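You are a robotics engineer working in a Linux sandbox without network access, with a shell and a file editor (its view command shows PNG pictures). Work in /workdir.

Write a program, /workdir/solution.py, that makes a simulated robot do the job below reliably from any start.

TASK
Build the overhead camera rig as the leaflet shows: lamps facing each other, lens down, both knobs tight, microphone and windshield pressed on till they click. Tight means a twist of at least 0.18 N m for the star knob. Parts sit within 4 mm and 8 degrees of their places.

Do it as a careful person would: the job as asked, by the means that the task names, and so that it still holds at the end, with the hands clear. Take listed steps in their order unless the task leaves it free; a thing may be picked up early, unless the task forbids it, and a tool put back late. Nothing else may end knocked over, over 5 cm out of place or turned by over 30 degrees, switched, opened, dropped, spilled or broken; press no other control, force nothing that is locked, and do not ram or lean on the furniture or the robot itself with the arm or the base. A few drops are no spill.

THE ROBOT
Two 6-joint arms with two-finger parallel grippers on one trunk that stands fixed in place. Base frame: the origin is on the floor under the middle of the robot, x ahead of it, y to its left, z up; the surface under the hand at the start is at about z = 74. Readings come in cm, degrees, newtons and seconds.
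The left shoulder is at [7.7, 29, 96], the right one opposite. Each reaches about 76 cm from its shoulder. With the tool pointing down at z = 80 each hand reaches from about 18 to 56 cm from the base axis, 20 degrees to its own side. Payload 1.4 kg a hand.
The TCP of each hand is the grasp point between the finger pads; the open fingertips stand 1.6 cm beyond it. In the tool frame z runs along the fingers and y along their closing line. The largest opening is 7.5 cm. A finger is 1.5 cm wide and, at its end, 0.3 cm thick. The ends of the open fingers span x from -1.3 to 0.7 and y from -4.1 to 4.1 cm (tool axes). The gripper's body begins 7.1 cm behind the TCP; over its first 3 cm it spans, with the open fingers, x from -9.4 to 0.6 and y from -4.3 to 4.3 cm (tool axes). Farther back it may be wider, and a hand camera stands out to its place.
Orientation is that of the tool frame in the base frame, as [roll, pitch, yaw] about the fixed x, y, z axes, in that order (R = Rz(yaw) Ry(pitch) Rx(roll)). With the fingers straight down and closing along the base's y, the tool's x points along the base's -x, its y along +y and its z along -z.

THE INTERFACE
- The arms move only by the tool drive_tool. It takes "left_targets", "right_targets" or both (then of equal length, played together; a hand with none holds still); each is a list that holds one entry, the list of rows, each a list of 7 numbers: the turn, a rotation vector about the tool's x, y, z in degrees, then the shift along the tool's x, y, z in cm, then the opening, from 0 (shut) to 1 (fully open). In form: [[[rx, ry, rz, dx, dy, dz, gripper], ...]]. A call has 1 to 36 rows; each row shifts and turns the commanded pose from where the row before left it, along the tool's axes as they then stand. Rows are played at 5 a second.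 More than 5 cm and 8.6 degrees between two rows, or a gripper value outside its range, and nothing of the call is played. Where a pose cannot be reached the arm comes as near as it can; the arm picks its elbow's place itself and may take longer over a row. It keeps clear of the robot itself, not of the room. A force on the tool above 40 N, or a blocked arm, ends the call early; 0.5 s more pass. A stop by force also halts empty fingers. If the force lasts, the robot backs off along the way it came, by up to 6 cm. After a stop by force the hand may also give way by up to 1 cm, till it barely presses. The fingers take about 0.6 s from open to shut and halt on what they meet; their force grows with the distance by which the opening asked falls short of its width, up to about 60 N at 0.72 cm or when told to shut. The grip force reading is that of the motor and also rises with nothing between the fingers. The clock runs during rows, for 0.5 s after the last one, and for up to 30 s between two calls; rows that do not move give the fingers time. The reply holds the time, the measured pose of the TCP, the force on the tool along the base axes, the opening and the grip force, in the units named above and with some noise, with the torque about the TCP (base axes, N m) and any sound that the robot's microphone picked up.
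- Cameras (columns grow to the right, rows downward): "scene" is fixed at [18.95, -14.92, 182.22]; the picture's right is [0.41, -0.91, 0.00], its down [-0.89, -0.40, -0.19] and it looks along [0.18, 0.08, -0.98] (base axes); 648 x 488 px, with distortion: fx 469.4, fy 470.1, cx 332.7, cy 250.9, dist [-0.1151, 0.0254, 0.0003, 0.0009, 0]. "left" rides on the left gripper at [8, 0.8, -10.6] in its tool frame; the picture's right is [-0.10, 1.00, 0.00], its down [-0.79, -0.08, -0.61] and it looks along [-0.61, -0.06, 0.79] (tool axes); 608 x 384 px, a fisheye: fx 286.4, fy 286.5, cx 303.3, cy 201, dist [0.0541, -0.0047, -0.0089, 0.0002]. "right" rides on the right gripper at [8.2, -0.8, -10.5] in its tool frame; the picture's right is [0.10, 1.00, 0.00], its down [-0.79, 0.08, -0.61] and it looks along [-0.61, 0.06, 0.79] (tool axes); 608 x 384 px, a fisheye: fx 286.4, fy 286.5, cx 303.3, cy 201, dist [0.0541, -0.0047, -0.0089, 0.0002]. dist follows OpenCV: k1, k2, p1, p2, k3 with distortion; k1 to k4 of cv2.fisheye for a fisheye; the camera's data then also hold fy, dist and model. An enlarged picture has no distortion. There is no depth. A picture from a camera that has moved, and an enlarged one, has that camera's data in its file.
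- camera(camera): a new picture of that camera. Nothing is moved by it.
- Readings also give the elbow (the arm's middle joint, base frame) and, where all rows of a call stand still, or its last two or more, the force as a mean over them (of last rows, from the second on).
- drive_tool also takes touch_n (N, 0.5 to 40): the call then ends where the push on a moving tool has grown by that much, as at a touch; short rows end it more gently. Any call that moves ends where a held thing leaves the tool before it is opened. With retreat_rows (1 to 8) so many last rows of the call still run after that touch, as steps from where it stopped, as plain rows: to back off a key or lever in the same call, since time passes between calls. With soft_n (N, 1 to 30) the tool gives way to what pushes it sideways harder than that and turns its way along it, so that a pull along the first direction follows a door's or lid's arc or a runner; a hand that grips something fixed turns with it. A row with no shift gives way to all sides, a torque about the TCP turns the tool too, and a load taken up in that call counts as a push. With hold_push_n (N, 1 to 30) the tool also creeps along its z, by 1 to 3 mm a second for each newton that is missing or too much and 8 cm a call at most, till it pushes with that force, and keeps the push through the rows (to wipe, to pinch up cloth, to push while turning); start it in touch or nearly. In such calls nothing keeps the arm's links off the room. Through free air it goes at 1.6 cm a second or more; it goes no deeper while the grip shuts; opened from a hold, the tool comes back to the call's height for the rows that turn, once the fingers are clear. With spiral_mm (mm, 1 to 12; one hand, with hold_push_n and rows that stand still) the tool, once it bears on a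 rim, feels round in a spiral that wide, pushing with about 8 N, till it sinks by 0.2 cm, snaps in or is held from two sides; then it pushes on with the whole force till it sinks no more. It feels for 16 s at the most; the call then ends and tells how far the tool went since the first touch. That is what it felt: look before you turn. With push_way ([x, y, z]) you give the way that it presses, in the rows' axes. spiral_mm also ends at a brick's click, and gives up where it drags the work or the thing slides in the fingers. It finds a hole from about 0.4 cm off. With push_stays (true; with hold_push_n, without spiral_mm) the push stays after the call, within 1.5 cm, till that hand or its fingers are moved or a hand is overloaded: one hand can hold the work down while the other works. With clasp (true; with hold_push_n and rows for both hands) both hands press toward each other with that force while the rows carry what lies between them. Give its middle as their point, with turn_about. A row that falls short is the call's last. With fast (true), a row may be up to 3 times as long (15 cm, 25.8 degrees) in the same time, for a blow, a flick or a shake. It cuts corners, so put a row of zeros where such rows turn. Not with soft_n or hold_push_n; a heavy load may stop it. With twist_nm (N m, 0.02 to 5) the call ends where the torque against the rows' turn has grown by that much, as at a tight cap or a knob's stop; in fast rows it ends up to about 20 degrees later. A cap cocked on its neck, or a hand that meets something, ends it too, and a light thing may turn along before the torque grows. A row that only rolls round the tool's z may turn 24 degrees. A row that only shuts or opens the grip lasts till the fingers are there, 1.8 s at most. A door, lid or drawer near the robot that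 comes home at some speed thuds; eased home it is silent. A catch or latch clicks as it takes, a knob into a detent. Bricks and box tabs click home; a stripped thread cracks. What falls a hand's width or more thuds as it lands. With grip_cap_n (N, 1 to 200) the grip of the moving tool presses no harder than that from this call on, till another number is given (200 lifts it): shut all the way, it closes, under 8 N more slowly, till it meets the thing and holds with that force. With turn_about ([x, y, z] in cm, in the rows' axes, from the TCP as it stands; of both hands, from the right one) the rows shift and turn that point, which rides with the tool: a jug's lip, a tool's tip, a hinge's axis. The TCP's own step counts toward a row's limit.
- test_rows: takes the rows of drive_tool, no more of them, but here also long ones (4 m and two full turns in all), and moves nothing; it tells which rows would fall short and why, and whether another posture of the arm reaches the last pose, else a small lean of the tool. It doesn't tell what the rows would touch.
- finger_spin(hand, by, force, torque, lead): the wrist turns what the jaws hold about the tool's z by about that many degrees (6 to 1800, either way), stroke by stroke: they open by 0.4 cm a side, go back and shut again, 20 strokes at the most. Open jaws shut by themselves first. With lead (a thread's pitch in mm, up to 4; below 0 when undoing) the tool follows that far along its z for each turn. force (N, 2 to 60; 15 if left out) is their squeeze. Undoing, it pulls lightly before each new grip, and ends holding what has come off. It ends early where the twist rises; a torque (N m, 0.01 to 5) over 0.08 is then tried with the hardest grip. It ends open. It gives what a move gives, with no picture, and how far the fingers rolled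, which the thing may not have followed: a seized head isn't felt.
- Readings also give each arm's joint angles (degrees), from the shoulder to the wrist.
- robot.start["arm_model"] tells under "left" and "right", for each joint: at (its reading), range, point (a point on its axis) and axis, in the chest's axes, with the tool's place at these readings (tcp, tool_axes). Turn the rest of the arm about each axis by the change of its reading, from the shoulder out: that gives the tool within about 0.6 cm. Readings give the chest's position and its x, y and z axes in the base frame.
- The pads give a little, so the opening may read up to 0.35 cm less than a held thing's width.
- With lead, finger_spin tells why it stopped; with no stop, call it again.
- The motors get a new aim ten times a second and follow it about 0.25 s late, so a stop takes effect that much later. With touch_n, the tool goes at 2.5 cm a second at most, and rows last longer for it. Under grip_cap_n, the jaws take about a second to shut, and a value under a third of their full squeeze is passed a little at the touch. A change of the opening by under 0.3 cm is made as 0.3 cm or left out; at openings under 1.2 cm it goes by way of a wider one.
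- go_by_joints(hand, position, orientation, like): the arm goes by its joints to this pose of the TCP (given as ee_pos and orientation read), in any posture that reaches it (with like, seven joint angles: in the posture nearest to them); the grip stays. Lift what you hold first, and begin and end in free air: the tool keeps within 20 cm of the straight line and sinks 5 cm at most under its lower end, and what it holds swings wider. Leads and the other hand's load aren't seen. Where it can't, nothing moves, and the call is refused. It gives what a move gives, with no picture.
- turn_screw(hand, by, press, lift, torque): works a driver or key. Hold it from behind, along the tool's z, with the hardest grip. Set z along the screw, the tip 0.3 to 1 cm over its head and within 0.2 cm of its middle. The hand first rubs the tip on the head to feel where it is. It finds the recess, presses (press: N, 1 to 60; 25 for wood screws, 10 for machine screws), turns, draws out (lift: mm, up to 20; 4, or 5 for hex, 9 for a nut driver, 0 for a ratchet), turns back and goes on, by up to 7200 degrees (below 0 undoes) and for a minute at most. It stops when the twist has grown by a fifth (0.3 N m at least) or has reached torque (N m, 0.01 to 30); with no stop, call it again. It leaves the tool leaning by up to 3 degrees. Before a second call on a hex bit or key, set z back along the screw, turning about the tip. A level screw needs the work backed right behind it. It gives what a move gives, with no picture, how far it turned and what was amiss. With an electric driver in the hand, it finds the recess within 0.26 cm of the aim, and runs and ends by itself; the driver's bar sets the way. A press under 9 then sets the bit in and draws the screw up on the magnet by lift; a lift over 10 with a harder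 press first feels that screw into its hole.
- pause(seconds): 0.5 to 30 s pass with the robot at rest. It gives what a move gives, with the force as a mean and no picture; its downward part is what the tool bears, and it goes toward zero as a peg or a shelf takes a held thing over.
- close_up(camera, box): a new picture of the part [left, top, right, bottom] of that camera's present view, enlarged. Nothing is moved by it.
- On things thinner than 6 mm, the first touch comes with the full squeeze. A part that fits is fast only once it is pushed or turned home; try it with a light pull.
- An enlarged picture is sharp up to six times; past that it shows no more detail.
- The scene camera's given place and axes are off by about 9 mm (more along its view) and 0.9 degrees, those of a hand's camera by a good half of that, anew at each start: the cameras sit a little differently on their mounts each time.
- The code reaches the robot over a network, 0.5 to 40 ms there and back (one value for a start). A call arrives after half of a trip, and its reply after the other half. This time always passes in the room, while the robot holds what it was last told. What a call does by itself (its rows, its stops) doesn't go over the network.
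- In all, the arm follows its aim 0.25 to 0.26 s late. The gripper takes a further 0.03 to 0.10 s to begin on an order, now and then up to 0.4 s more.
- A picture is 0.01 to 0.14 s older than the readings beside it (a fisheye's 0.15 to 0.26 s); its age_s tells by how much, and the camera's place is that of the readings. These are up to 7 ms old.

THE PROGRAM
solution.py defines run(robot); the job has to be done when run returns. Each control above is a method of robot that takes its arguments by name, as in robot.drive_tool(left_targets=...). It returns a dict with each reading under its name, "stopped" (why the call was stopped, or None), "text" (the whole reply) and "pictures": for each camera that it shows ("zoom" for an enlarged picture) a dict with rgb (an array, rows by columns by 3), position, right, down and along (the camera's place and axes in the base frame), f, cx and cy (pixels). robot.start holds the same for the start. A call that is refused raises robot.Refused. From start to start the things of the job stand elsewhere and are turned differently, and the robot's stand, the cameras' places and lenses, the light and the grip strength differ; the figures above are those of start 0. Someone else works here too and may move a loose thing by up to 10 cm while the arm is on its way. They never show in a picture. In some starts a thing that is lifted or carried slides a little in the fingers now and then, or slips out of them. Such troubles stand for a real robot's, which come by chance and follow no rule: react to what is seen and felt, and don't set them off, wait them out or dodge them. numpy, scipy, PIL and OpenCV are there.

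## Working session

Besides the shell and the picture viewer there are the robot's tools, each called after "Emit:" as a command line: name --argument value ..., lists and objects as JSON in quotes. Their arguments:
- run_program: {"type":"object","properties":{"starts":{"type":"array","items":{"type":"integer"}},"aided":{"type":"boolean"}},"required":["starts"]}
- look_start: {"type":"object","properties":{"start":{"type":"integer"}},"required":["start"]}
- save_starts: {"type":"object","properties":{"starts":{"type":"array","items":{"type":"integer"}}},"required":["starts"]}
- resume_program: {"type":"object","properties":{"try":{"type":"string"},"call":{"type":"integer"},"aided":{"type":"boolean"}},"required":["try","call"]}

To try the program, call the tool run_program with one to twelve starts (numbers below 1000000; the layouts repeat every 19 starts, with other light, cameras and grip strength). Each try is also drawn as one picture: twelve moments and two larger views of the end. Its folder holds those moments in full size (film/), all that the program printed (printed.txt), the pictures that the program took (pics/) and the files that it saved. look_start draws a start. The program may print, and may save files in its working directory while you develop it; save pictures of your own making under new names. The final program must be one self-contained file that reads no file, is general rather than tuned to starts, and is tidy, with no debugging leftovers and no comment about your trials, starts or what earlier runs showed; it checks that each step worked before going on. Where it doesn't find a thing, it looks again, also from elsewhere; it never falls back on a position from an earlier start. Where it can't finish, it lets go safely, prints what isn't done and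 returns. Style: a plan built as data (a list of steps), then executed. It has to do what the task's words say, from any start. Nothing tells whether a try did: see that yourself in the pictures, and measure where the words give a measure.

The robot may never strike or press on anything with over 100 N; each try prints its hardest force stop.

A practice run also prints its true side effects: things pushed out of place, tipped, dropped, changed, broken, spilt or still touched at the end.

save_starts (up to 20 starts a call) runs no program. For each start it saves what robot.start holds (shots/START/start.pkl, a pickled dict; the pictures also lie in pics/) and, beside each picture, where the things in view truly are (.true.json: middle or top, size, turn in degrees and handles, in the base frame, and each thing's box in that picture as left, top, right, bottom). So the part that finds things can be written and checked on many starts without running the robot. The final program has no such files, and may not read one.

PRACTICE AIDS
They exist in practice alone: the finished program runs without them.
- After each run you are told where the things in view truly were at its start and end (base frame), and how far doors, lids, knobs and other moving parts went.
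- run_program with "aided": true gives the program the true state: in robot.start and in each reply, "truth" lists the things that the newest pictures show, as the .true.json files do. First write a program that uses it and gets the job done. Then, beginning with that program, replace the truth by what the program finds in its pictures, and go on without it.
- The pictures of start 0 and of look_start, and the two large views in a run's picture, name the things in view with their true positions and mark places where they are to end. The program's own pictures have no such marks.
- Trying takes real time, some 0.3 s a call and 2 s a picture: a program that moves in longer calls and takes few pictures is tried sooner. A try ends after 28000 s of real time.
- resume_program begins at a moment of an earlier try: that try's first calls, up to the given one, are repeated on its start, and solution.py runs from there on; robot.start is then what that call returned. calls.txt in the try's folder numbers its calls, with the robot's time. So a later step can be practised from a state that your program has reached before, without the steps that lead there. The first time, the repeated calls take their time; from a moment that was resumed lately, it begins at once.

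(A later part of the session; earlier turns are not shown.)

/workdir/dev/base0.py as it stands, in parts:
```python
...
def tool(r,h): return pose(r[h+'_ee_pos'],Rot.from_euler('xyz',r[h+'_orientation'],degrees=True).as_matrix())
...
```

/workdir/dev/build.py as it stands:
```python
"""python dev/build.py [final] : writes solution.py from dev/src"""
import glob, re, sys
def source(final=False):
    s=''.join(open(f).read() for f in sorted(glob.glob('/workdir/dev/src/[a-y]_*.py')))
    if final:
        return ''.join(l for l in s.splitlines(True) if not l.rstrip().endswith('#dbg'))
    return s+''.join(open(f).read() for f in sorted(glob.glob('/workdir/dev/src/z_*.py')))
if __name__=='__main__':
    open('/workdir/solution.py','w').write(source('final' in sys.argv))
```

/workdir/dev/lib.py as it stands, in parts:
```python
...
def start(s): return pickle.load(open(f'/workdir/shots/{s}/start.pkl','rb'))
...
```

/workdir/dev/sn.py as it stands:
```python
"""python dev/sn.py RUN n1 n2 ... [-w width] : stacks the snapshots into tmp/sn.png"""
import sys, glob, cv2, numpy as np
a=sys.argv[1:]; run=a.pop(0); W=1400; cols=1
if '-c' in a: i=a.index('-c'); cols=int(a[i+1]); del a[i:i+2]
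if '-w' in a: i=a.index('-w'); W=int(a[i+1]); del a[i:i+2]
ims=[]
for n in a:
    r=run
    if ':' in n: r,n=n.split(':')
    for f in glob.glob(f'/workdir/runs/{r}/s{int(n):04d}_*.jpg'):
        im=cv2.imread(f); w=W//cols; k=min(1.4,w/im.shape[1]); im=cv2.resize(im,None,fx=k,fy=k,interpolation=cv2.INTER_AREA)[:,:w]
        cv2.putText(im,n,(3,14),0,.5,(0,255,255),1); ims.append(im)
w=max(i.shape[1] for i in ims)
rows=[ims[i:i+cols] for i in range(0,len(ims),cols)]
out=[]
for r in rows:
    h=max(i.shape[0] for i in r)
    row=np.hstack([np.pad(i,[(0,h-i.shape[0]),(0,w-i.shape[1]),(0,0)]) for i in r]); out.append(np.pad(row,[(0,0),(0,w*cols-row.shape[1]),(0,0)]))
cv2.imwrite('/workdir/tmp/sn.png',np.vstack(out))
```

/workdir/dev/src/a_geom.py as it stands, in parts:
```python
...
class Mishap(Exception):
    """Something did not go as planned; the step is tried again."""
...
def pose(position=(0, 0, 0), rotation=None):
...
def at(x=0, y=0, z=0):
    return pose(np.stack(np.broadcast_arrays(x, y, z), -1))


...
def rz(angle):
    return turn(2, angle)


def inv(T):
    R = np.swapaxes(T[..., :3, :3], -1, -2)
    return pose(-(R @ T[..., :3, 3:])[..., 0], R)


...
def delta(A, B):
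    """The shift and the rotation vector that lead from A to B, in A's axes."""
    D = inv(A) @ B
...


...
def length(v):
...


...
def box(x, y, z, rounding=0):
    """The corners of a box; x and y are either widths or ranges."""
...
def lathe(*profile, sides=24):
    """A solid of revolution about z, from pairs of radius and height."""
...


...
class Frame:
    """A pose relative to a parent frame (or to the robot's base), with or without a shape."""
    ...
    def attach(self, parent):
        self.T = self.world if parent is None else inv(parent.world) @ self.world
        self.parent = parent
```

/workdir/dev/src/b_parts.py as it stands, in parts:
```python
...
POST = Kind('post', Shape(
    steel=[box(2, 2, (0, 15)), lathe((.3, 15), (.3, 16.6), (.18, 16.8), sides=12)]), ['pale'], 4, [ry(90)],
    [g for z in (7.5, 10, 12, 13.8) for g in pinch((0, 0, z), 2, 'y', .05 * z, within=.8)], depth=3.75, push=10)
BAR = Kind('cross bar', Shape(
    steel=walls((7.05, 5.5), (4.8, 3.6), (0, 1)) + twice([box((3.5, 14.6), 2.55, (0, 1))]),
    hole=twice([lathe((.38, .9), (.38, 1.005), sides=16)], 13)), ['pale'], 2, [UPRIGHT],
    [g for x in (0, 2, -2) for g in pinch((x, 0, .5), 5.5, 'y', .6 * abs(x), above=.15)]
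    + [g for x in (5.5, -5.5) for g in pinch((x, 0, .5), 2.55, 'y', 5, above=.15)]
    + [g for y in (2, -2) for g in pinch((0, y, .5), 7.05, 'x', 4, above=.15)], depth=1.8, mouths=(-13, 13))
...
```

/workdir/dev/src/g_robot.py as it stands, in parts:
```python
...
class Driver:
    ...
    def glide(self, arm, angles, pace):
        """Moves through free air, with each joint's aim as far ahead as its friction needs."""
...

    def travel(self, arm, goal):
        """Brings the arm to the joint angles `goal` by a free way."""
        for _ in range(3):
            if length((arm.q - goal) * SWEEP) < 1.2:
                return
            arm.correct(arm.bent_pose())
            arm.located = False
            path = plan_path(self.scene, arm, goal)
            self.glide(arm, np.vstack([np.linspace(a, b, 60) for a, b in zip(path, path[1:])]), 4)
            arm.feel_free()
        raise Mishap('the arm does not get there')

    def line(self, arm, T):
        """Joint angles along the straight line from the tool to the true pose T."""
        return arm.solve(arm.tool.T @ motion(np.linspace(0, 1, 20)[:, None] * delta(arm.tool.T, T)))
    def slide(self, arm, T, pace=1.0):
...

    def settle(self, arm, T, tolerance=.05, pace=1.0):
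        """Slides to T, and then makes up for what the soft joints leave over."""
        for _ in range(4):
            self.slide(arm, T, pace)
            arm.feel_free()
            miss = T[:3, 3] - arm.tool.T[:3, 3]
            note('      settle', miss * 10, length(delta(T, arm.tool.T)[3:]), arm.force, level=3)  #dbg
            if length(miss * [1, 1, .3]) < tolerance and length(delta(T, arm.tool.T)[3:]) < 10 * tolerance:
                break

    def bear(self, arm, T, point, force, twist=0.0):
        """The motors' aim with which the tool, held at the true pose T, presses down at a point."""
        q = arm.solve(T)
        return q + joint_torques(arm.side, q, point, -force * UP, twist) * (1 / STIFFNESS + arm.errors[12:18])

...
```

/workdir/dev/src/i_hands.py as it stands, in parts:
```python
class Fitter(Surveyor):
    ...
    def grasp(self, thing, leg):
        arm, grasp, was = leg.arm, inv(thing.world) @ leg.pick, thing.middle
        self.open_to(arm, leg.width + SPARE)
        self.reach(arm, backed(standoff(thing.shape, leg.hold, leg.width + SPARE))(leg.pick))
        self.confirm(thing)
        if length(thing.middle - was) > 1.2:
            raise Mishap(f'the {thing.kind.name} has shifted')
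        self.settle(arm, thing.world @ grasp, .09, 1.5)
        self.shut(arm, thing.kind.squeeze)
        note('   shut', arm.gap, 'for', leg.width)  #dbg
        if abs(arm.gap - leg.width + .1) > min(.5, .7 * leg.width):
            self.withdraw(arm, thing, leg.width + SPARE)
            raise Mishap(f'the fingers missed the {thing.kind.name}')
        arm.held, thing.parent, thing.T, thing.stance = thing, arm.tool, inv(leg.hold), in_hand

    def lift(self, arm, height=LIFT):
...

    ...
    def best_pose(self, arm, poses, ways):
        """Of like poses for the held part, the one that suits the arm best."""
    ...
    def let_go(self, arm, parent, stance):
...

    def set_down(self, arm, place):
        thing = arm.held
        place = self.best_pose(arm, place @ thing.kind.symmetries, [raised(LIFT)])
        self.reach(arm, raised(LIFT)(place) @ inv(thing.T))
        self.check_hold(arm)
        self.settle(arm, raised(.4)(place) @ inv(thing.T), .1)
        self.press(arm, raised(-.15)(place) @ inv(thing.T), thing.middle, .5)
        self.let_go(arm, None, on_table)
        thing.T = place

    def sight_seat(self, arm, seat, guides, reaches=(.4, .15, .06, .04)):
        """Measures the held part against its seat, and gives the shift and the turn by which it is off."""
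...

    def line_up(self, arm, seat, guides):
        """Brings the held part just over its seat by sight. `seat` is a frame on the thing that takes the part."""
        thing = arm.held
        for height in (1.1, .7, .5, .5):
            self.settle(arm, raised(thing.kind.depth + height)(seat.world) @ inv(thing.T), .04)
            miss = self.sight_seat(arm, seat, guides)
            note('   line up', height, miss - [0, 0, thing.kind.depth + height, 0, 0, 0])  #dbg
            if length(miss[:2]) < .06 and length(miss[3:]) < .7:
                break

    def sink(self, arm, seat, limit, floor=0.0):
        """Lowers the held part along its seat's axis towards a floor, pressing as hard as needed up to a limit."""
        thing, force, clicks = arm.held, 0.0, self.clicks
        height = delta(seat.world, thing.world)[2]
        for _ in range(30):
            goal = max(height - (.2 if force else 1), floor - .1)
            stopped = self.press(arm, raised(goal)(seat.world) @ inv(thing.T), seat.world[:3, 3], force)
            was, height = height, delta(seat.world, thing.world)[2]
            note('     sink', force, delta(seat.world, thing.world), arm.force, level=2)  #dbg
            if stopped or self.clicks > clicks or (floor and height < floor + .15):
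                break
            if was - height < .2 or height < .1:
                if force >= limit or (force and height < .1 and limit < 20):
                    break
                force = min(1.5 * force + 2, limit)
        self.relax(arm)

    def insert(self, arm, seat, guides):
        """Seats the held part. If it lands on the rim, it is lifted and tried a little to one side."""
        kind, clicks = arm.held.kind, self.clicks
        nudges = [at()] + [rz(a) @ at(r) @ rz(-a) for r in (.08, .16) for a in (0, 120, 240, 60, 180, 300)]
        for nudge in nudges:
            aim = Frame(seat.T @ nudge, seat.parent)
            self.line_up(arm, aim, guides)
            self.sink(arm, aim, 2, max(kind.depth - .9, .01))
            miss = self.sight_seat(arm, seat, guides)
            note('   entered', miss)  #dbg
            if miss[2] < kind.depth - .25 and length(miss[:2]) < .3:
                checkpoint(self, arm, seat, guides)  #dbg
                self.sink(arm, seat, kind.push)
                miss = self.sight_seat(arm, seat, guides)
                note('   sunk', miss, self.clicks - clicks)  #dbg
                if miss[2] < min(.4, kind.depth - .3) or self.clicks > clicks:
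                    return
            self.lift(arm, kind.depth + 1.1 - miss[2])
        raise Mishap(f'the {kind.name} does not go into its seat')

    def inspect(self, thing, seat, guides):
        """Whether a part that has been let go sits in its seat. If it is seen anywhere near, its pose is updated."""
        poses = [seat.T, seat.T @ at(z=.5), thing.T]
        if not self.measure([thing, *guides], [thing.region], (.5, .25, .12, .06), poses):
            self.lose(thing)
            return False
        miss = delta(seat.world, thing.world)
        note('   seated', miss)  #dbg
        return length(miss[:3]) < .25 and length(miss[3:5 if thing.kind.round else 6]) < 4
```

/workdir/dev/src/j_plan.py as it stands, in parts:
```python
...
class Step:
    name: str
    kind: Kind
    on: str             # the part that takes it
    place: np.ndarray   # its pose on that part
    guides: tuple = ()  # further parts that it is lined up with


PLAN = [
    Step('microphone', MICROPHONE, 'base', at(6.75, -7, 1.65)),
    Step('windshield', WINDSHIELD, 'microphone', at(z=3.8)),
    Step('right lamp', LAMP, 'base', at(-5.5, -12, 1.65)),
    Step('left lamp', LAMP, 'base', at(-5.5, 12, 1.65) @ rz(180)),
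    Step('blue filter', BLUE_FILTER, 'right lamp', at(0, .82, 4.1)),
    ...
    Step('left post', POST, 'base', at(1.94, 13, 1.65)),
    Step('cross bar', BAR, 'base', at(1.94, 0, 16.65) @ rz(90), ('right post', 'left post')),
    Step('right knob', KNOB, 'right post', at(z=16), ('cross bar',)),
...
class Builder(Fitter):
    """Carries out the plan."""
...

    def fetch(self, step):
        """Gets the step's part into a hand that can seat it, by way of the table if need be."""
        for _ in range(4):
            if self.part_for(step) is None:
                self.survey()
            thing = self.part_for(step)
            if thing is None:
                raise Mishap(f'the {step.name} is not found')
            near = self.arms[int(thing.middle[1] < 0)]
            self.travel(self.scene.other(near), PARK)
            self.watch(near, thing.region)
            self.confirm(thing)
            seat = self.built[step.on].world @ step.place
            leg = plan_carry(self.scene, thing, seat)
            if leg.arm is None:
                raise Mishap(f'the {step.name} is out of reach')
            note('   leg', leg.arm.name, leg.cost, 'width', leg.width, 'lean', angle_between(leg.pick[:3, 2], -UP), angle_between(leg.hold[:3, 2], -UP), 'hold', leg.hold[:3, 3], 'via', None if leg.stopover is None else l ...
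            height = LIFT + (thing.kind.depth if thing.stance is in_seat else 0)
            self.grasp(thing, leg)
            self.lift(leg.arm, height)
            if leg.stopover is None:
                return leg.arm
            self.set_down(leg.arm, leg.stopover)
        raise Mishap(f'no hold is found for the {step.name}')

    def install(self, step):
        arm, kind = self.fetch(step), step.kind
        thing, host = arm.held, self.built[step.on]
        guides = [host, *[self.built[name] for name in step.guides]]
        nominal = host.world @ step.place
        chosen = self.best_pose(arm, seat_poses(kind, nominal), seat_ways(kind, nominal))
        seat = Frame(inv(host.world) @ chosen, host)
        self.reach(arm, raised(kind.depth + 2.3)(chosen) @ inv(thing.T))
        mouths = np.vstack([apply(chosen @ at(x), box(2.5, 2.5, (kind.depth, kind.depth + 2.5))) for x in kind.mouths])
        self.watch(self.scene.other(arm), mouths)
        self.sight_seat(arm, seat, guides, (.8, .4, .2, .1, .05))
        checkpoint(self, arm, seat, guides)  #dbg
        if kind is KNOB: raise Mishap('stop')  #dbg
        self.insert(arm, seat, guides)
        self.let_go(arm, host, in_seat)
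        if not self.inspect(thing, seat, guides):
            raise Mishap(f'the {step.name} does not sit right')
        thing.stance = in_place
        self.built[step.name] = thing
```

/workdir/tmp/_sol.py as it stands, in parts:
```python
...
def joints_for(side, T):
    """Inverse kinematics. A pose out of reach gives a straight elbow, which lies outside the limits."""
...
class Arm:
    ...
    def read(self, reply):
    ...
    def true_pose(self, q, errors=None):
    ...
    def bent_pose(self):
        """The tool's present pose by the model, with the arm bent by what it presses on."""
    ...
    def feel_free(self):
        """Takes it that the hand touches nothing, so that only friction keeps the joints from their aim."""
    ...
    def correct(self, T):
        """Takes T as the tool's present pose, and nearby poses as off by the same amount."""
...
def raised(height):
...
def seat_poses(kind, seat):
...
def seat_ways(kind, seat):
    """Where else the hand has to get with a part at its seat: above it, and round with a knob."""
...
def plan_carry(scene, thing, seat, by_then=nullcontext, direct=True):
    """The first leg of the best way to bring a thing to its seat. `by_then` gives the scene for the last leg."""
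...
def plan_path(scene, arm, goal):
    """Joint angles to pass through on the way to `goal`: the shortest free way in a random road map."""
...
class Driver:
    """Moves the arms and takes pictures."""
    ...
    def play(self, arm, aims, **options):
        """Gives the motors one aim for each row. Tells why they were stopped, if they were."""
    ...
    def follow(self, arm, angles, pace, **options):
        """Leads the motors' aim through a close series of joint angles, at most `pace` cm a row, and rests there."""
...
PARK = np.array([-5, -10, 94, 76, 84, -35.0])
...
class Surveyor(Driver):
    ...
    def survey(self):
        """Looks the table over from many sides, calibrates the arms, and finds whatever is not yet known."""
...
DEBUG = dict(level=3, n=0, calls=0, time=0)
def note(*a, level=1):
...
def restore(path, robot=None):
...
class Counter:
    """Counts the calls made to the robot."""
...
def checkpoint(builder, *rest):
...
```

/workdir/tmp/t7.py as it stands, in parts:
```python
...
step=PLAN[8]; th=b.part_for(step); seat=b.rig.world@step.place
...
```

```bash
cd /workdir; export OMP_NUM_THREADS=1; cat > dev/src/y_exp.py <<'E'


def run(robot):
    d = Driver(Counter(robot))
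    a = d.arms[0]
    d.follow(d.arms[1], np.linspace(d.arms[1].q, PARK, 30), 4)
    def J():
        r = robot.pause(seconds=.5); a.read(r); return np.delete(r['left_joint angles'], 2)
    def go(q, tag, pace=2):
        q = np.array(q, float)
        d.follow(a, np.linspace(joints_for(1, a.aim), q, 30), pace)
        e = a.q - q
        d.play(a, [a.aim] * 10)
        note(tag, e, a.q - q, J() - q)
    for base in ((35, 49.6, 36, 71, 69, -56), (20, 20, 85, 50, 80, -20)):
        base = np.array(base, float)
        go(base + [0, -5, 10, -5, 0, 0], 'far')
        go(base, 'out')
        go(base + [0, 3, -6, 3, 0, 0], 'out')
        go(base, 'in ')
        for j in (0, 1, 2):
            for k in (1, 1.1, 1.2, 1.3, 1.2, 1.1, 1.0, .9, .8, .7, .6, .5):
                go(base + np.eye(6)[j] * k, f'{j} {k}', 1)
            go(base, 'back')
E
python dev/build.py
```

```text
(no output)
```

Emit:
run_program --starts '[22]'

```text
start 22: the program ran to its end; ended at 410 s after 259 calls; force stops 0; side effects: none; picture: runs/016_start22/film.png
truly, at the start (base frame, cm): square post middle [60.2, 26.3, 83.0], turned -111.0 degrees; video lamp middle [40.0, 25.1, 78.0], turned -140.0 degrees; orange filter middle [56.5, -29.3, 77.5], turned -72.0 degrees; square post middle [57.9, 20.2, 83.0], turned -111.0 degrees; video lamp middle [35.8, -33.3, 78.0], turned 31.0 degrees; blue filter middle [54.5, -23.0, 77.5], turned -72.0 degrees; cross bar middle [30.7, -3.3, 74.5], turned -88.0 degrees; camera cradle middle [38.9, -25.7, 75.2], turned -169.0 degrees; little camera middle [54.9, 36.0, 75.9], turned 44.0 degrees; star knob middle [30.2, 28.4, 75.0], turned -80.0 degrees; star knob middle [47.1, 26.9, 75.0], turned -112.0 degrees; microphone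 middle [59.5, -10.8, 75.1], turned 148.0 degrees; windshield middle [56.5, -39.6, 75.5], turned -92.0 degrees; rig base middle [46.5, -1.0, 76.7], turned -90.0 degrees; filter block middle [55.7, -26.1, 75.1], turned -72.0 degrees; post block middle [59.1, 23.2, 75.4], turned -111.0 degrees
truly, at the end (base frame, cm): square post middle [60.2, 26.3, 83.0], turned -111.0 degrees; video lamp middle [40.0, 25.1, 78.0], turned -140.0 degrees; orange filter middle [56.5, -29.3, 77.5], turned -72.0 degrees; square post middle [57.9, 20.2, 83.0], turned -111.0 degrees; video lamp middle [35.8, -33.3, 78.0], turned 31.0 degrees; blue filter middle [54.5, -23.0, 77.5], turned -72.0 degrees; cross bar middle [30.7, -3.3, 74.5], turned -88.0 degrees; camera cradle middle [38.9, -25.7, 75.2], turned -169.0 degrees; little camera middle [54.9, 36.0, 75.9], turned 44.0 degrees; star knob middle [30.2, 28.4, 75.0], turned -80.0 degrees; star knob middle [47.1, 26.9, 75.0], turned -112.0 degrees; microphone middle [59.5, -10.8, 75.1], turned 148.0 degrees; windshield middle [56.5, -39.6, 75.5], turned -92.0 degrees; rig base middle [46.5, -1.0, 76.7], turned -90.0 degrees; post block middle [59.1, 23.2, 75.4], turned -111.0 degrees; leaflet middle [75.9, 6.4, 87.3], turned -92.0 degrees
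```

```bash
cd /workdir; sed 's/^\[[0-9]* [0-9]*s\] //' runs/016_start22/log.txt | tr -s ' ' | sed -n '1,4p;44,86p' | sed 's/\] \[/ | /g; s/[][]//g' | awk -F'|' '{print $1 "|" $2}'; sed 's/^\[[0-9]* [0-9]*s\] //' runs/016_start22/log.txt | tr -s ' ' | sed -n '1,4p' | awk -F'] ' '{print $3}'
```

```text
far -0.03 -0.51 0.51 -0.28 0.38 0.17 | -0.04 -0.53 0.51 -0.26 0.38 0.16 
out -0.06 -0.34 0.6 -0.59 0.39 0.08 | -0.06 -0.34 0.6 -0.59 0.39 0.08 
out -0.21 -0.69 1.02 -0.74 0.33 -0.36 | -0.21 -0.66 0.95 -0.69 0.33 -0.36 
in 0.06 0.6 0.12 0.04 0.38 0.06 | 0.06 0.6 0.12 0.04 0.38 0.06 
far  0.05 0.45 -0.18 0.36 -0.22 -0.17 |  0.05 0.45 -0.18 0.36 -0.22 -0.17 
out -0.04 -0.17 0.12 0.06 -0.32 -0.24 | -0.04 -0.17 0.12 0.06 -0.32 -0.24 
out -0.08 -0.33 0.27 -0.16 -0.27 -0.15 | -0.08 -0.33 0.27 -0.16 -0.27 -0.15 
in -0.05 0.62 -0.51 0.41 -0.21 -0.07 |  0.07 0.63 -0.48 0.35 -0.16 0.04 
0 1  0.04 0.52 -0.16 0.19 -0.01 0.09 |  0.04 0.52 -0.16 0.19 -0.01 0.09 
0 1.1 -0.06 0.52 -0.16 0.19 -0.01 0.09 | -0.06 0.52 -0.16 0.19 -0.01 0.09 
0 1.2  0. 0.46 -0.28 0.28 -0.06 0.08 |  0. 0.46 -0.28 0.28 -0.06 0.08 
0 1.3  0.05 0.42 -0.22 0.3 0.13 0.21 |  0.05 0.42 -0.22 0.3 0.13 0.21 
0 1.2  0.11 0.42 -0.22 0.31 0.12 0.17 |  0.11 0.42 -0.22 0.31 0.12 0.17 
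0 1.1  0.16 0.4 -0.22 0.32 0.14 0.21 |  0.16 0.4 -0.22 0.32 0.14 0.21 
0 1.0  0.19 0.41 -0.24 0.33 0.11 0.15 |  0.19 0.41 -0.24 0.33 0.11 0.15 
0 0.9  0.19 0.38 -0.17 0.32 0.07 0.06 |  0.19 0.38 -0.17 0.32 0.07 0.06 
0 0.8  0.29 0.38 -0.17 0.32 0.07 0.06 |  0.29 0.38 -0.17 0.32 0.07 0.06 
0 0.7  0.07 0.23 0.17 -0.2 0.05 0.09 |  0.07 0.23 0.17 -0.2 0.05 0.09 
0 0.6  0.13 0.17 0.24 -0.21 0.07 0.15 |  0.13 0.17 0.24 -0.21 0.07 0.15 
0 0.5  0.11 0.21 0.14 -0.15 0.06 0.12 |  0.11 0.21 0.14 -0.15 0.06 0.12 
back 0.12 0.17 0.13 0.13 0. 0.01 | 0.12 0.17 0.13 0.13 0. 0.01 
1 1  0.07 -0.06 -0.09 0.07 -0.12 -0.02 |  0.07 -0.06 -0.09 0.07 -0.12 -0.02 
1 1.1  0.07 -0.19 0.03 -0.03 -0.12 -0.03 |  0.07 -0.19 0.03 -0.03 -0.12 -0.03 
1 1.2  0.07 -0.29 0.03 -0.03 -0.12 -0.03 |  0.07 -0.29 0.03 -0.03 -0.12 -0.03 
1 1.3  0.05 -0.39 0.19 -0.19 -0.13 -0.04 |  0.05 -0.39 0.19 -0.19 -0.13 -0.04 
1 1.2  0.08 -0.33 0.24 -0.2 -0.12 -0.02 |  0.08 -0.33 0.24 -0.2 -0.12 -0.02 
1 1.1  0.08 -0.23 0.24 -0.2 -0.12 -0.02 |  0.08 -0.23 0.24 -0.2 -0.12 -0.02 
1 1.0  0.05 -0.04 0.01 0.04 -0.1 -0.06 |  0.05 -0.04 0.01 0.04 -0.1 -0.06 
1 0.9  0.03 0.05 -0.4 0.39 -0.18 -0.15 |  0.03 0.05 -0.4 0.39 -0.18 -0.15 
1 0.8  0.01 0.04 -0.1 0.09 -0.18 -0.06 |  0.01 0.04 -0.1 0.09 -0.18 -0.06 
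1 0.7  0.04 0.14 -0.12 0.2 -0.14 -0.06 |  0.04 0.14 -0.12 0.2 -0.14 -0.06 
1 0.6  0.16 0.25 -0.24 0.24 0.06 -0.02 |  0.13 0.26 -0.19 0.18 0.05 -0.05 
1 0.5  0.13 0.36 -0.19 0.18 0.05 -0.05 |  0.13 0.36 -0.19 0.18 0.05 -0.05 
back  0.04 0.56 -0.23 0.24 -0.09 -0.09 |  0.04 0.56 -0.23 0.24 -0.09 -0.09 
2 1 -0.01 0.03 0.11 0.01 -0.18 -0.14 | -0.01 0.04 0.13 -0.01 -0.18 -0.14 
2 1.1 -0.01 0.04 0.03 -0.01 -0.18 -0.14 | -0.01 0.04 0.03 -0.01 -0.18 -0.14 
2 1.2  0.01 0. 0.36 -0.2 -0.15 -0.06 |  0.01 -0.01 0.35 -0.16 -0.2 -0.15 
2 1.3  0.01 -0.01 0.25 -0.16 -0.2 -0.15 |  0.01 -0.01 0.25 -0.16 -0.2 -0.15 
2 1.2  0.01 -0.01 0.35 -0.16 -0.2 -0.15 |  0.01 -0.01 0.35 -0.16 -0.2 -0.15 
2 1.1  0.07 0.05 0.08 0.1 -0.08 -0.09 |  0.07 0.05 0.08 0.1 -0.08 -0.09 
2 1.0  0.07 0.05 0.18 0.1 -0.08 -0.09 |  0.07 0.05 0.18 0.1 -0.08 -0.09 
2 0.9  0.07 0.01 0.1 0.2 -0.06 -0.17 |  0.07 0.01 0.1 0.2 -0.06 -0.17 
2 0.8  0.12 0.01 -0.05 0.23 -0.02 -0.09 |  0.12 0.01 -0.05 0.23 -0.02 -0.09 
2 0.7  0.1 -0. 0.06 0.23 -0.02 -0.1  |  0.1 -0. 0.06 0.23 -0.02 -0.1  
2 0.6  0.09 0.06 -0.15 0.25 -0. -0.07 |  0.09 0.06 -0.15 0.25 -0. -0.07 
2 0.5  0.07 -0.02 -0.14 0.29 0.05 -0.07 |  0.07 -0.01 -0.12 0.27 0.05 -0.07 
back  0.05 0.06 0.22 0.06 -0.01 -0.13 |  0.05 0.06 0.22 0.06 -0.01 -0.13 
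[-0.1 -0.5 0.5 -0.2 0.3 0.2]
[-0.1 -0.4 0.6 -0.6 0.3 0. ]
[-0.2 -0.7 1. -0.8 0.3 -0.3]
[0. 0.6 0.2 0. 0.3 0. ]
```

```bash
cd /workdir; export OMP_NUM_THREADS=1; python - <<'E'
def sub(p,a,b,n=1):
    p='dev/src/'+p; s=open(p).read(); assert s.count(a)>=1,(p,a); open(p,'w').write(s.replace(a,b) if n==0 else s.replace(a,b,n))
def between(p,a,b,new):
    p='dev/src/'+p; s=open(p).read(); i=s.index(a); j=s.index(b,i) if b else len(s); open(p,'w').write(s[:i]+new+s[j:])
open('dev/ed.py','w').write('''def sub(p,a,b,n=1):
    p='/workdir/dev/src/'+p; s=open(p).read(); assert s.count(a)>=1,(p,a); open(p,'w').write(s.replace(a,b) if n==0 else s.replace(a,b,n))
def between(p,a,b,new):
    p='/workdir/dev/src/'+p; s=open(p).read(); i=s.index(a); j=s.index(b,i) if b else len(s); open(p,'w').write(s[:i]+new+s[j:])
''')
sub('b_parts.py',"steel=[box(2, 2, (0, 15)), lathe(","steel=[np.vstack([box(2, 2, (.45, 15)), box(1.3, 1.3, (0, 0))]),\n           lathe(")
between('g_robot.py','    def travel','    def line','''    def travel(self, arm, goal):
        """Brings the arm to the joint angles `goal` by a free way."""
        for tolerance in (1, 1.5, 2, 3):
            miss = delta(arm.true_pose(goal), arm.true_pose(arm.q))
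            if length(miss[:3]) < tolerance and length(miss[3:]) < 2.5 * tolerance:
                return
            arm.correct(arm.bent_pose())
            arm.located = False
            path = plan_path(self.scene, arm, goal)
            self.glide(arm, np.vstack([np.linspace(a, b, 60) for a, b in zip(path, path[1:])]), 4)
            arm.feel_free()
        raise Mishap('the arm does not get there')

''')
between('g_robot.py','    def settle','    def bear','''    def settle(self, arm, T, tolerance=.1, pace=1.0):
        """Slides to T, and then makes up for what the soft joints leave over."""
        for _ in range(4):
            self.slide(arm, T, pace)
            arm.feel_free()
            miss = T[:3, 3] - arm.tool.T[:3, 3]
            note('      settle', miss * 10, length(delta(T, arm.tool.T)[3:]), arm.force, level=3)  #dbg
            if length(miss * [1, 1, .5]) < tolerance and length(delta(T, arm.tool.T)[3:]) < 10 * tolerance:
                break

''')
sub('i_hands.py',"thing.world @ grasp, .09, 1.5)","thing.world @ grasp, .13, 1.5)")
sub('i_hands.py',"raised(.4)(place) @ inv(thing.T), .1)","raised(.5)(place) @ inv(thing.T), .2)")
between('i_hands.py','    def line_up','    def sink','''    def hover(self, arm, seat, height, tolerance):
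        """Holds the part at a height over its seat's mouth. `seat` is a frame on the thing that takes the part."""
        self.settle(arm, raised(arm.held.kind.depth + height)(seat.world) @ inv(arm.held.T), tolerance)

    def line_up(self, arm, seat, guides):
        """Brings the held part just over its seat, till sight and the motors' readings agree on where it is."""
        for height in (.9, .6, .6):
            self.hover(arm, seat, height, .2)
            expected = delta(seat.world, arm.held.world)
            surprise = self.sight_seat(arm, seat, guides) - expected
            note('   line up', height, expected, surprise)  #dbg
            if length(surprise[:3]) < .12 and length(surprise[3:]) < 1:
                break

''')
between('i_hands.py','    def insert','    def inspect','''    def enter(self, arm, seat, guides):
        """Gets the held part into its seat's mouth. If it lands on the rim, it is lifted and tried to one side."""
        thing, kind = arm.held, arm.held.kind
        nudges = [at()] * 3 + [rz(a) @ at(r) @ rz(-a) for r in (.09, .18) for a in (0, 120, 240, 60, 180, 300)]
        for attempt, nudge in enumerate(nudges):
            aim = Frame(nudge, seat)
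            if attempt % 2 == 0:
                self.line_up(arm, aim, guides)
            self.hover(arm, aim, .35, .1)
            self.sink(arm, aim, 2, max(kind.depth - .9, .01))
            miss = delta(seat.world, thing.world)
            if miss[2] < kind.depth - .2:
                miss = self.sight_seat(arm, seat, guides)
                note('   entered', miss)  #dbg
                if miss[2] < kind.depth - .25 and length(miss[:2]) < .3:
                    return
            self.lift(arm, kind.depth + .6 - miss[2])
        raise Mishap(f'the {kind.name} does not go into its seat')

    def insert(self, arm, seat, guides):
        """Pushes the held part home."""
        kind, clicks = arm.held.kind, self.clicks
        self.enter(arm, seat, guides)
        for extra in (1, 1.4):
            self.sink(arm, seat, kind.push * extra)
            miss = self.sight_seat(arm, seat, guides)
            note('   sunk', miss, self.clicks - clicks)  #dbg
            if self.clicks > clicks or (miss[2] < .3 and not kind.clicks):
                break

''')
sub('i_hands.py',"poses = [seat.T, seat.T @ at(z=.5), thing.T]","home = inv(thing.parent.world) @ seat.world\n        poses = [home, home @ at(z=.5), thing.T]")
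sub('a_geom.py','''        self.parent = parent
''','''        self.parent = parent


class Span(Frame):
    """A level frame midway between two others, with its x from the first to the second."""

    def __init__(self, first, second):
        super().__init__(np.eye(4))
        self.ends = first, second

    @property
    def world(self):
        a, b = [end.world[:3, 3] for end in self.ends]
        return pose((a + b) / 2) @ rz(np.degrees(np.arctan2(*(b - a)[1::-1])))
''')
sub('j_plan.py',"""    Step('cross bar', BAR, 'base', at(1.94, 0, 16.65) @ rz(90), ('right post', 'left post')),""","""    Step('cross bar', BAR, ('right post', 'left post'), at(z=15)),""")
import re
p='dev/src/j_plan.py'; s=open(p).read()
s=re.sub(r"(Step\('[a-z ]+', [A-Z_]+, )('[a-z ]+'),",r"\1(\2,),",s)
s=s.replace("""    on: str             # the part that takes it
    place: np.ndarray   # its pose on that part
""","""    on: tuple           # the part that takes it, or the two that it spans
    place: np.ndarray   # its pose there
""")
s=s.replace("""    def fetch(self, step):""","""    def seat_for(self, step):
        places = [Frame(step.place, self.built[name]) for name in step.on]
        return Span(*places) if len(places) == 2 else places[0]

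    def fetch(self, step):""")
s=s.replace("""            seat = self.built[step.on].world @ step.place
            leg = plan_carry(self.scene, thing, seat)""","""            leg = plan_carry(self.scene, thing, self.seat_for(step).world)""")
s=s.replace("""        thing, host = arm.held, self.built[step.on]
        guides = [host, *[self.built[name] for name in step.guides]]
        nominal = host.world @ step.place
        chosen = self.best_pose(arm, seat_poses(kind, nominal), seat_ways(kind, nominal))
        seat = Frame(inv(host.world) @ chosen, host)
""","""        thing, place = arm.held, self.seat_for(step)
        guides = [self.built[name] for name in step.on + step.guides]
        chosen = self.best_pose(arm, seat_poses(kind, place.world), seat_ways(kind, place.world))
        seat = Frame(inv(place.world) @ chosen, place)
""").replace("self.let_go(arm, host, in_seat)","self.let_go(arm, guides[0] if len(step.on) == 1 else self.rig, in_seat)")
open(p,'w').write(s)
E
cat > dev/src/y_exp.py <<'E'


def run(robot):
    robot = Counter(robot)
    first = 0
    if robot.start['time_s'] > 1:
        b, first, DEBUG['calls'], rest = restore(open('/workdir/dev/resume.txt').read().strip(), robot)
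        for t in b.scene.things: t.shape = t.kind.shape
        if os.path.exists('/workdir/dev/trial.py'):
            exec(open('/workdir/dev/trial.py').read(), globals())
            first = trial(b, first, *rest)
            if first is None: return
    else:
        b = Builder(robot)
        b.survey()
        b.built['base'] = b.rig
    for DEBUG['step'], step in list(enumerate(PLAN))[first:]:
        checkpoint(b)
        note('==', step.name)
        try:
            b.install(step)
        except Mishap as e:
            note('MISHAP', e)
            if any(a.held for a in b.arms) or step.kind in (POST, BAR): return
        except KeyError:
            pass
E
python dev/build.py; echo /workdir/runs/014_start43/cp_523.pkl > dev/resume.txt; python tmp/t7.py | head -3; sed -n 521,525p runs/014_start43/calls.txt
```

```text
left 3.857351417063168 [-3.61 -0.47  0.2   3.67 -4.46  3.77]
0 [ 42.06  47.05  52.72  59.79 107.07  35.29] [45.63  1.25 90.86]
4.1 [ 42.02  49.45  39.01  71.11 107.06  35.25] [45.63  1.25 94.96]
521 451.7 s close_up
522 451.8 s camera
523 451.8 s close_up
524 454.7 s drive_tool
525 457.1 s drive_tool
```

```bash
cd /workdir; sed -i "s/if robot.start\['time_s'\] > 1:/if robot.start.get('time_s', 9) > 1:/" dev/src/y_exp.py; python dev/build.py
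```

```text
(no output)
```

Emit:
resume_program --try "014_start43" --call 523

```text
start 43: the program ran to its end; ended at 751 s after 320 calls; force stops 0; side effects: rig cradle is still touched; picture: runs/017_start43/film.png
truly, at the start (base frame, cm): square post middle [45.6, 36.6, 83.0], turned -72.0 degrees; video lamp middle [35.3, 37.8, 78.0], turned 88.0 degrees; orange filter middle [49.1, -26.3, 77.5], turned -119.0 degrees; square post middle [47.6, 30.4, 83.0], turned -72.0 degrees; video lamp middle [47.6, -34.4, 78.0], turned -146.0 degrees; blue filter middle [52.3, -20.6, 77.5], turned -119.0 degrees; cross bar middle [25.9, -7.6, 74.5], turned -86.0 degrees; camera cradle middle [27.4, -34.0, 75.2], turned 123.0 degrees; little camera middle [32.3, 27.7, 75.9], turned -84.0 degrees; star knob middle [32.7, 51.6, 75.0], turned -44.0 degrees; star knob middle [54.8, -7.2, 75.0], turned 73.0 degrees; microphone middle [60.7, -1.6, 75.1], turned -88.0 degrees; windshield middle [54.3, -13.2, 75.5], turned -10.0 degrees; filter block middle [50.8, -23.5, 75.1], turned -119.0 degrees; post block middle [46.6, 33.5, 75.4], turned -72.0 degrees; rig base middle [41.5, 4.0, 76.7], turned -90.0 degrees
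truly, at the end (base frame, cm): square post middle [43.3, 17.0, 84.0], turned -90.0 degrees; video lamp middle [35.9, 16.0, 79.6], turned 0.0 degrees; orange filter middle [35.9, 15.2, 82.6], turned -180.0 degrees; square post middle [43.3, -9.0, 84.0], turned -180.0 degrees; video lamp middle [35.9, -8.0, 79.6], turned -180.0 degrees; blue filter middle [35.9, -7.2, 82.6], turned 180.0 degrees; cross bar middle [43.2, 4.0, 91.1], turned -90.0 degrees; camera cradle middle [43.1, 3.7, 93.5], turned -90.0 degrees; little camera middle [32.3, 27.7, 75.9], turned -84.0 degrees; star knob middle [28.3, 59.1, 75.0], turned -45.0 degrees; star knob middle [54.8, -7.2, 75.0], turned 73.0 degrees; microphone middle [60.7, -1.6, 75.1], turned -88.0 degrees; windshield middle [54.3, -13.2, 75.5], turned -10.0 degrees; rig base middle [41.5, 4.0, 76.7], turned -90.0 degrees; filter block middle [50.7, -23.5, 75.1], turned -118.0 degrees; leaflet middle [74.0, -5.4, 87.3], turned -91.0 degrees
```

```bash
cd /workdir; W=170 dev/lg 017_start43 "lookout|locate" | head -90 | grep -v "measure" ; W=200 dev/lg 017_start43 "lookout|locate" | grep -E "measure star|measure cradle" | head -12; ls runs/017_start43/cp_* | tr '\n' ' '; head -3 runs/017_start43/calls.txt;  tail -2 runs/017_start43/calls.txt
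```

```text
[523 0s] == cross bar
[527 456s]    leg left 3.99 width 5.5 lean 20.07 20.0 hold [-0.14  0.    1.86] via None
[538 472s]    shut 5.54 for 5.5
[539 474s]    best pose 0.96
[552 483s]    line up 0.9 [ 0.16  0.06  2.6  -0.19 -0.37 -0.37] [-0.02  0.01  0.06 -0.12  0.04  0.24]
[554 486s]      sink 0.0 [-0.06  0.05  1.91  0.29  0.09  0.14] [ 2.1 -1.8  2.2]
[555 487s]      sink 2.0 [-0.03 -0.03  1.87  0.01  0.21  0.13] [-5.5  3.4 -3.1]
[562 494s]      sink 0.0 [ 0.33  0.07  1.39  0.6  -1.13 -0.26] [ 0.6  0.4 -0.8]
[563 496s]      sink 0.0 [ 0.33  0.09  1.38  0.56 -1.29 -0.27] [ 1.5 -1.5  0.5]
[564 497s]      sink 2.0 [ 0.32  0.01  1.38  0.42 -1.24 -0.16] [-0.5  0.3 -0.4]
[570 498s]    entered [ 0.15 -0.04  1.32  0.31 -1.79 -0.22]
[571 500s]      sink 0.0 [ 0.21  0.07  1.3   0.67 -1.74 -0.31] [ 0.   0.3 -1.2]
[572 501s]      sink 2.0 [ 0.32 -0.04  1.38  0.15 -1.27 -0.15] [-1.8  2.  -0.2]
[573 502s]      sink 5.0 [ 0.27 -0.22  1.01 -0.53 -0.96 -0.15] [0.7 0.6 2.2]
[574 503s]      sink 5.0 [ 0.28 -0.13  1.04 -0.28 -0.99 -0.18] [ 3.  -1.5  6.6]
[575 504s]      sink 8 [ 0.29 -0.11  1.05 -0.21 -0.77  0.18] [0.1 1.3 5.8]
[581 506s]    sunk [ 0.27 -0.24  0.94  0.48 -1.13 -0.24] 0
[582 508s]      sink 0.0 [-0.09 -0.1   0.48  0.82 -0.27  0.04] [ 1.8 -0.7 -0.5]
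[583 509s]      sink 0.0 [-0.09 -0.08  0.48  0.84 -0.26  0.05] [-1.7  0.6  0.1]
[584 510s]      sink 2.0 [-0.33 -0.06  0.24  0.27  0.67 -0.1 ] [-1.6  1.3 -1.1]
[585 511s]      sink 2.0 [-0.32 -0.03  0.21  0.29  0.66 -0.1 ] [-1.8  0.7 -0.4]
[586 512s]      sink 5.0 [-0.3  -0.01  0.03  0.34  0.55 -0.01] [ 0.7 -0.9  4.4]
[592 513s]    sunk [-0.15 -0.06  0.05 -0.83  0.27 -0.04] 0
[598 516s]    seated [-0.13 -0.02 -0.06 -0.43  0.09  0.04]
[598 516s] == right knob
[602 523s] MISHAP the star knob is no longer where it was
[602 523s] == left knob
[606 528s]    leg left 3.52 width 2.8 lean 14.96 15.0 hold [-0.   -0.1   2.05] via None
[610 533s] MISHAP the star knob is no longer where it was
[610 533s] == cradle
[614 540s]    leg right 7.38 width 4.9 lean 10.07 10.0 hold [0.07 0.   2.96] via [24. -2. 74.]
[621 550s]    shut 4.82 for 4.9
[622 552s]    best pose 0.67
[632 564s]    leg left 3.52 width 4.9 lean 19.93 20.0 hold [-0.14  0.    2.96] via None
[639 576s]    shut 4.82 for 4.9
[640 577s]    best pose 1.88
[652 588s]    line up 0.9 [-0.1  -0.11  1.69 -0.04  0.37  0.18] [ 0.01  0.05 -0.27  0.32 -1.36  0.93]
[657 589s]    line up 0.6 [-0.11  0.01  1.82  0.49 -0.02 -0.05] [ 0.08  0.06  0.07  0.1  -1.03 -0.34]
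[662 591s]    line up 0.6 [-0.1   0.    1.54 -0.03  0.17 -0.02] [-0.1  -0.03 -0.04 -0.26  0.08  0.32]
[665 595s]      sink 0.0 [ 0.13  0.14  1.08  0.68 -0.61  0.32] [ 0.6 -1.3  1.4]
[666 596s]      sink 0.0 [ 0.2   0.12  1.05  0.91 -0.74  0.19] [-1.7  1.4  1.8]
[667 598s]      sink 2.0 [ 0.16  0.09  1.04  0.34 -0.43 -0.  ] [-1.5  2.2  0.7]
[672 603s]      sink 0.0 [ 0.18  0.13  1.07  0.53 -0.53 -0.04] [ 1.5 -0.3  4.2]
[673 604s]      sink 0.0 [ 0.19  0.22  1.08  0.66 -0.66 -0.01] [ 3.4 -2.2  6.1]
[674 606s]      sink 2.0 [ 0.06  0.06  1.04  0.14 -0.42  0.03] [-1.9  0.3  1.7]
[681 609s]    line up 0.9 [-0.07 -0.07  1.94  0.01  0.44 -0.01] [ 0.01 -0.04 -0.04 -0.13 -0.23 -0.1 ]
[683 612s]      sink 0.0 [ 0.09  0.04  1.02  0.45 -0.53  0.19] [ 1.9 -2.7  3.5]
[684 613s]      sink 0.0 [ 0.11  0.12  1.03  0.62 -0.58  0.22] [-1.3  0.4  4.3]
[685 614s]      sink 2.0 [ 0.05  0.09  1.05 -0.02 -0.28 -0.1 ] [-0.9  1.2  1.6]
[690 620s]      sink 0.0 [ 0.08  0.08  1.01  0.47 -0.55 -0.11] [ 2.6 -1.   3.9]
[691 621s]      sink 0.0 [ 0.12  0.13  1.02  0.96 -0.69 -0.06] [ 1.6 -0.8  5.3]
[692 622s]      sink 2.0 [-0.01  0.05  0.99  0.39 -0.35 -0.05] [-1.   1.6  1.4]
[699 625s]    line up 0.9 [-0.05  0.04  1.94 -0.05 -0.09 -0.07] [ 0.19 -0.15 -0.01  0.19 -0.25 -0.25]
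[704 627s]    line up 0.6 [0.05 0.06 1.41 0.26 0.36 0.29] [-0.06  0.03  0.05 -0.22 -0.05  0.15]
[708 632s]      sink 0.0 [ 0.    0.16  0.96  0.79 -0.43  0.29] [ 3.2 -2.4  3.9]
[709 634s]      sink 0.0 [ 0.05  0.34  0.81  1.38 -0.68  0.08] [ 0.8 -0.7  4.8]
[710 635s]      sink 2.0 [ 0.1   0.26  0.84  1.27 -0.39 -0.08] [-0.3  0.1  3. ]
[717 643s]      sink 0.0 [ 0.17  0.49  0.99  1.14 -0.69 -0.11] [ 1.8 -0.7  3.6]
[718 644s]      sink 0.0 [ 0.18  0.56  0.92  1.28 -0.73  0.02] [1.  0.3 3. ]
[719 645s]      sink 2.0 [ 0.17  0.34  0.91  0.7  -0.4  -0.17] [-2.2  0.8  0.8]
[726 648s]    line up 0.9 [ 0.11 -0.05  1.97  0.11 -0.39 -0.21] [-0.18  0.13 -0.03  0.25 -0.03  0.23]
[731 650s]    line up 0.6 [ 0.01 -0.06  1.65  0.    0.    0.29] [ 0.    0.02  0.02 -0.12  0.03  0.11]
[736 657s]      sink 0.0 [ 0.11 -0.03  1.09  0.23 -0.54  0.3 ] [ 1.7 -1.   3.5]
[737 658s]      sink 2.0 [ 0.05 -0.1   1.05  0.12 -0.24  0.06] [ 0.  -0.1  2.8]
[744 666s]      sink 0.0 [-0.04 -0.23  1.01  0.39 -0.22  0.05] [-4.   2.4  3.2]
[602 523s]    measure star knob [0.43 0.36] moved [ 0.07 -0.12  0.   -0.   -0.01 -4.  ] right [ 0.01 -0.07  0.07  0.07  0.02  0.04]
[606 528s]    measure star knob [0.67 0.  ] moved [-0.3  -0.12  0.02 -0.05  0.02 -1.34] left [-0.12 -0.5   0.81  0.37 -0.05  0.09]
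[610 533s]    measure star knob [0. 0.] moved [ 0.08 -0.1  -0.   -0.   -0.    0.31] left [-0.  0. -0.  0. -0. -0.]
[614 540s]    measure cradle [0.94 0.77] moved [-0.02  0.49  0.   -0.05 -0.04  0.71] right [ 0.06  0.    0.    0.06 -0.11 -0.01]
[618 545s]    measure cradle [0.95 0.42] moved [ 0.11 -0.57  0.    0.02  0.05  0.01] right [ 0.   -0.02  0.05 -0.04  0.1  -0.03]
[625 557s]    measure cradle [0.93 0.89] moved [ 0.19 -0.01 -0.37  0.19 -3.62  0.3 ] right [-0.   -0.01  0.03  0.05 -0.03 -0.01]
[632 564s]    measure cradle [0.95 0.77] moved [ 0.05  0.01  0.01  0.03 -0.07 -0.22] right [ 0.02  0.02  0.09  0.18 -0.07 -0.04]
[637 572s]    measure cradle [0.8  0.84] moved [-0.02 -0.01  0.    0.03  0.06 -0.47] left [-0.    0.01  0.04 -0.07  0.02  0.02]
[646 584s]    measure cradle [0.84 0.92 0.89] moved [-0.06 -0.1   0.25 -0.31 -0.17 -0.38] left [ 0.02 -0.09 -0.04 -0.07  0.14  0.29] right [-0.22  0.03  0.08  0.15  0.37 -0.04]
[652 588s]    measure cradle [0.73 0.87 0.85] moved [ 0.01  0.   -0.15  0.32 -1.18  0.88] left [ 0.04  0.06  0.1   0.09 -0.06 -0.07] right [-0.04  0.04  0.01  0.06  0.07  0.01]
[657 589s]    measure cradle [0.86 0.88 0.85] moved [ 0.04 -0.   -0.06 -0.18 -0.66 -0.27] left [-0.06  0.07 -0.11 -0.31 -0.26  0.03] right [-0.02  0.01 -0.02  0.02  0.05  0.01]
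[662 591s]    measure cradle [0.81 0.88 0.86] moved [-0.02  0.01  0.04  0.06 -0.36  0.19] left [ 0.09 -0.01  0.08  0.36  0.23 -0.05] right [ 0.    0.01  0.02  0.01 -0.01 -0.01]
runs/017_start43/cp_523.pkl runs/017_start43/cp_546.pkl runs/017_start43/cp_598.pkl runs/017_start43/cp_602.pkl runs/017_start43/cp_610.pkl runs/017_start43/cp_646.pkl 1 2.0 s drive_tool
2 3.9 s drive_tool
3 5.4 s drive_tool
842 750.1 s drive_tool
843 751.2 s drive_tool
```

```bash
cd /workdir; python dev/sn.py 017_start43 602 681 704 -w 1600
```

```text
(no output)
```

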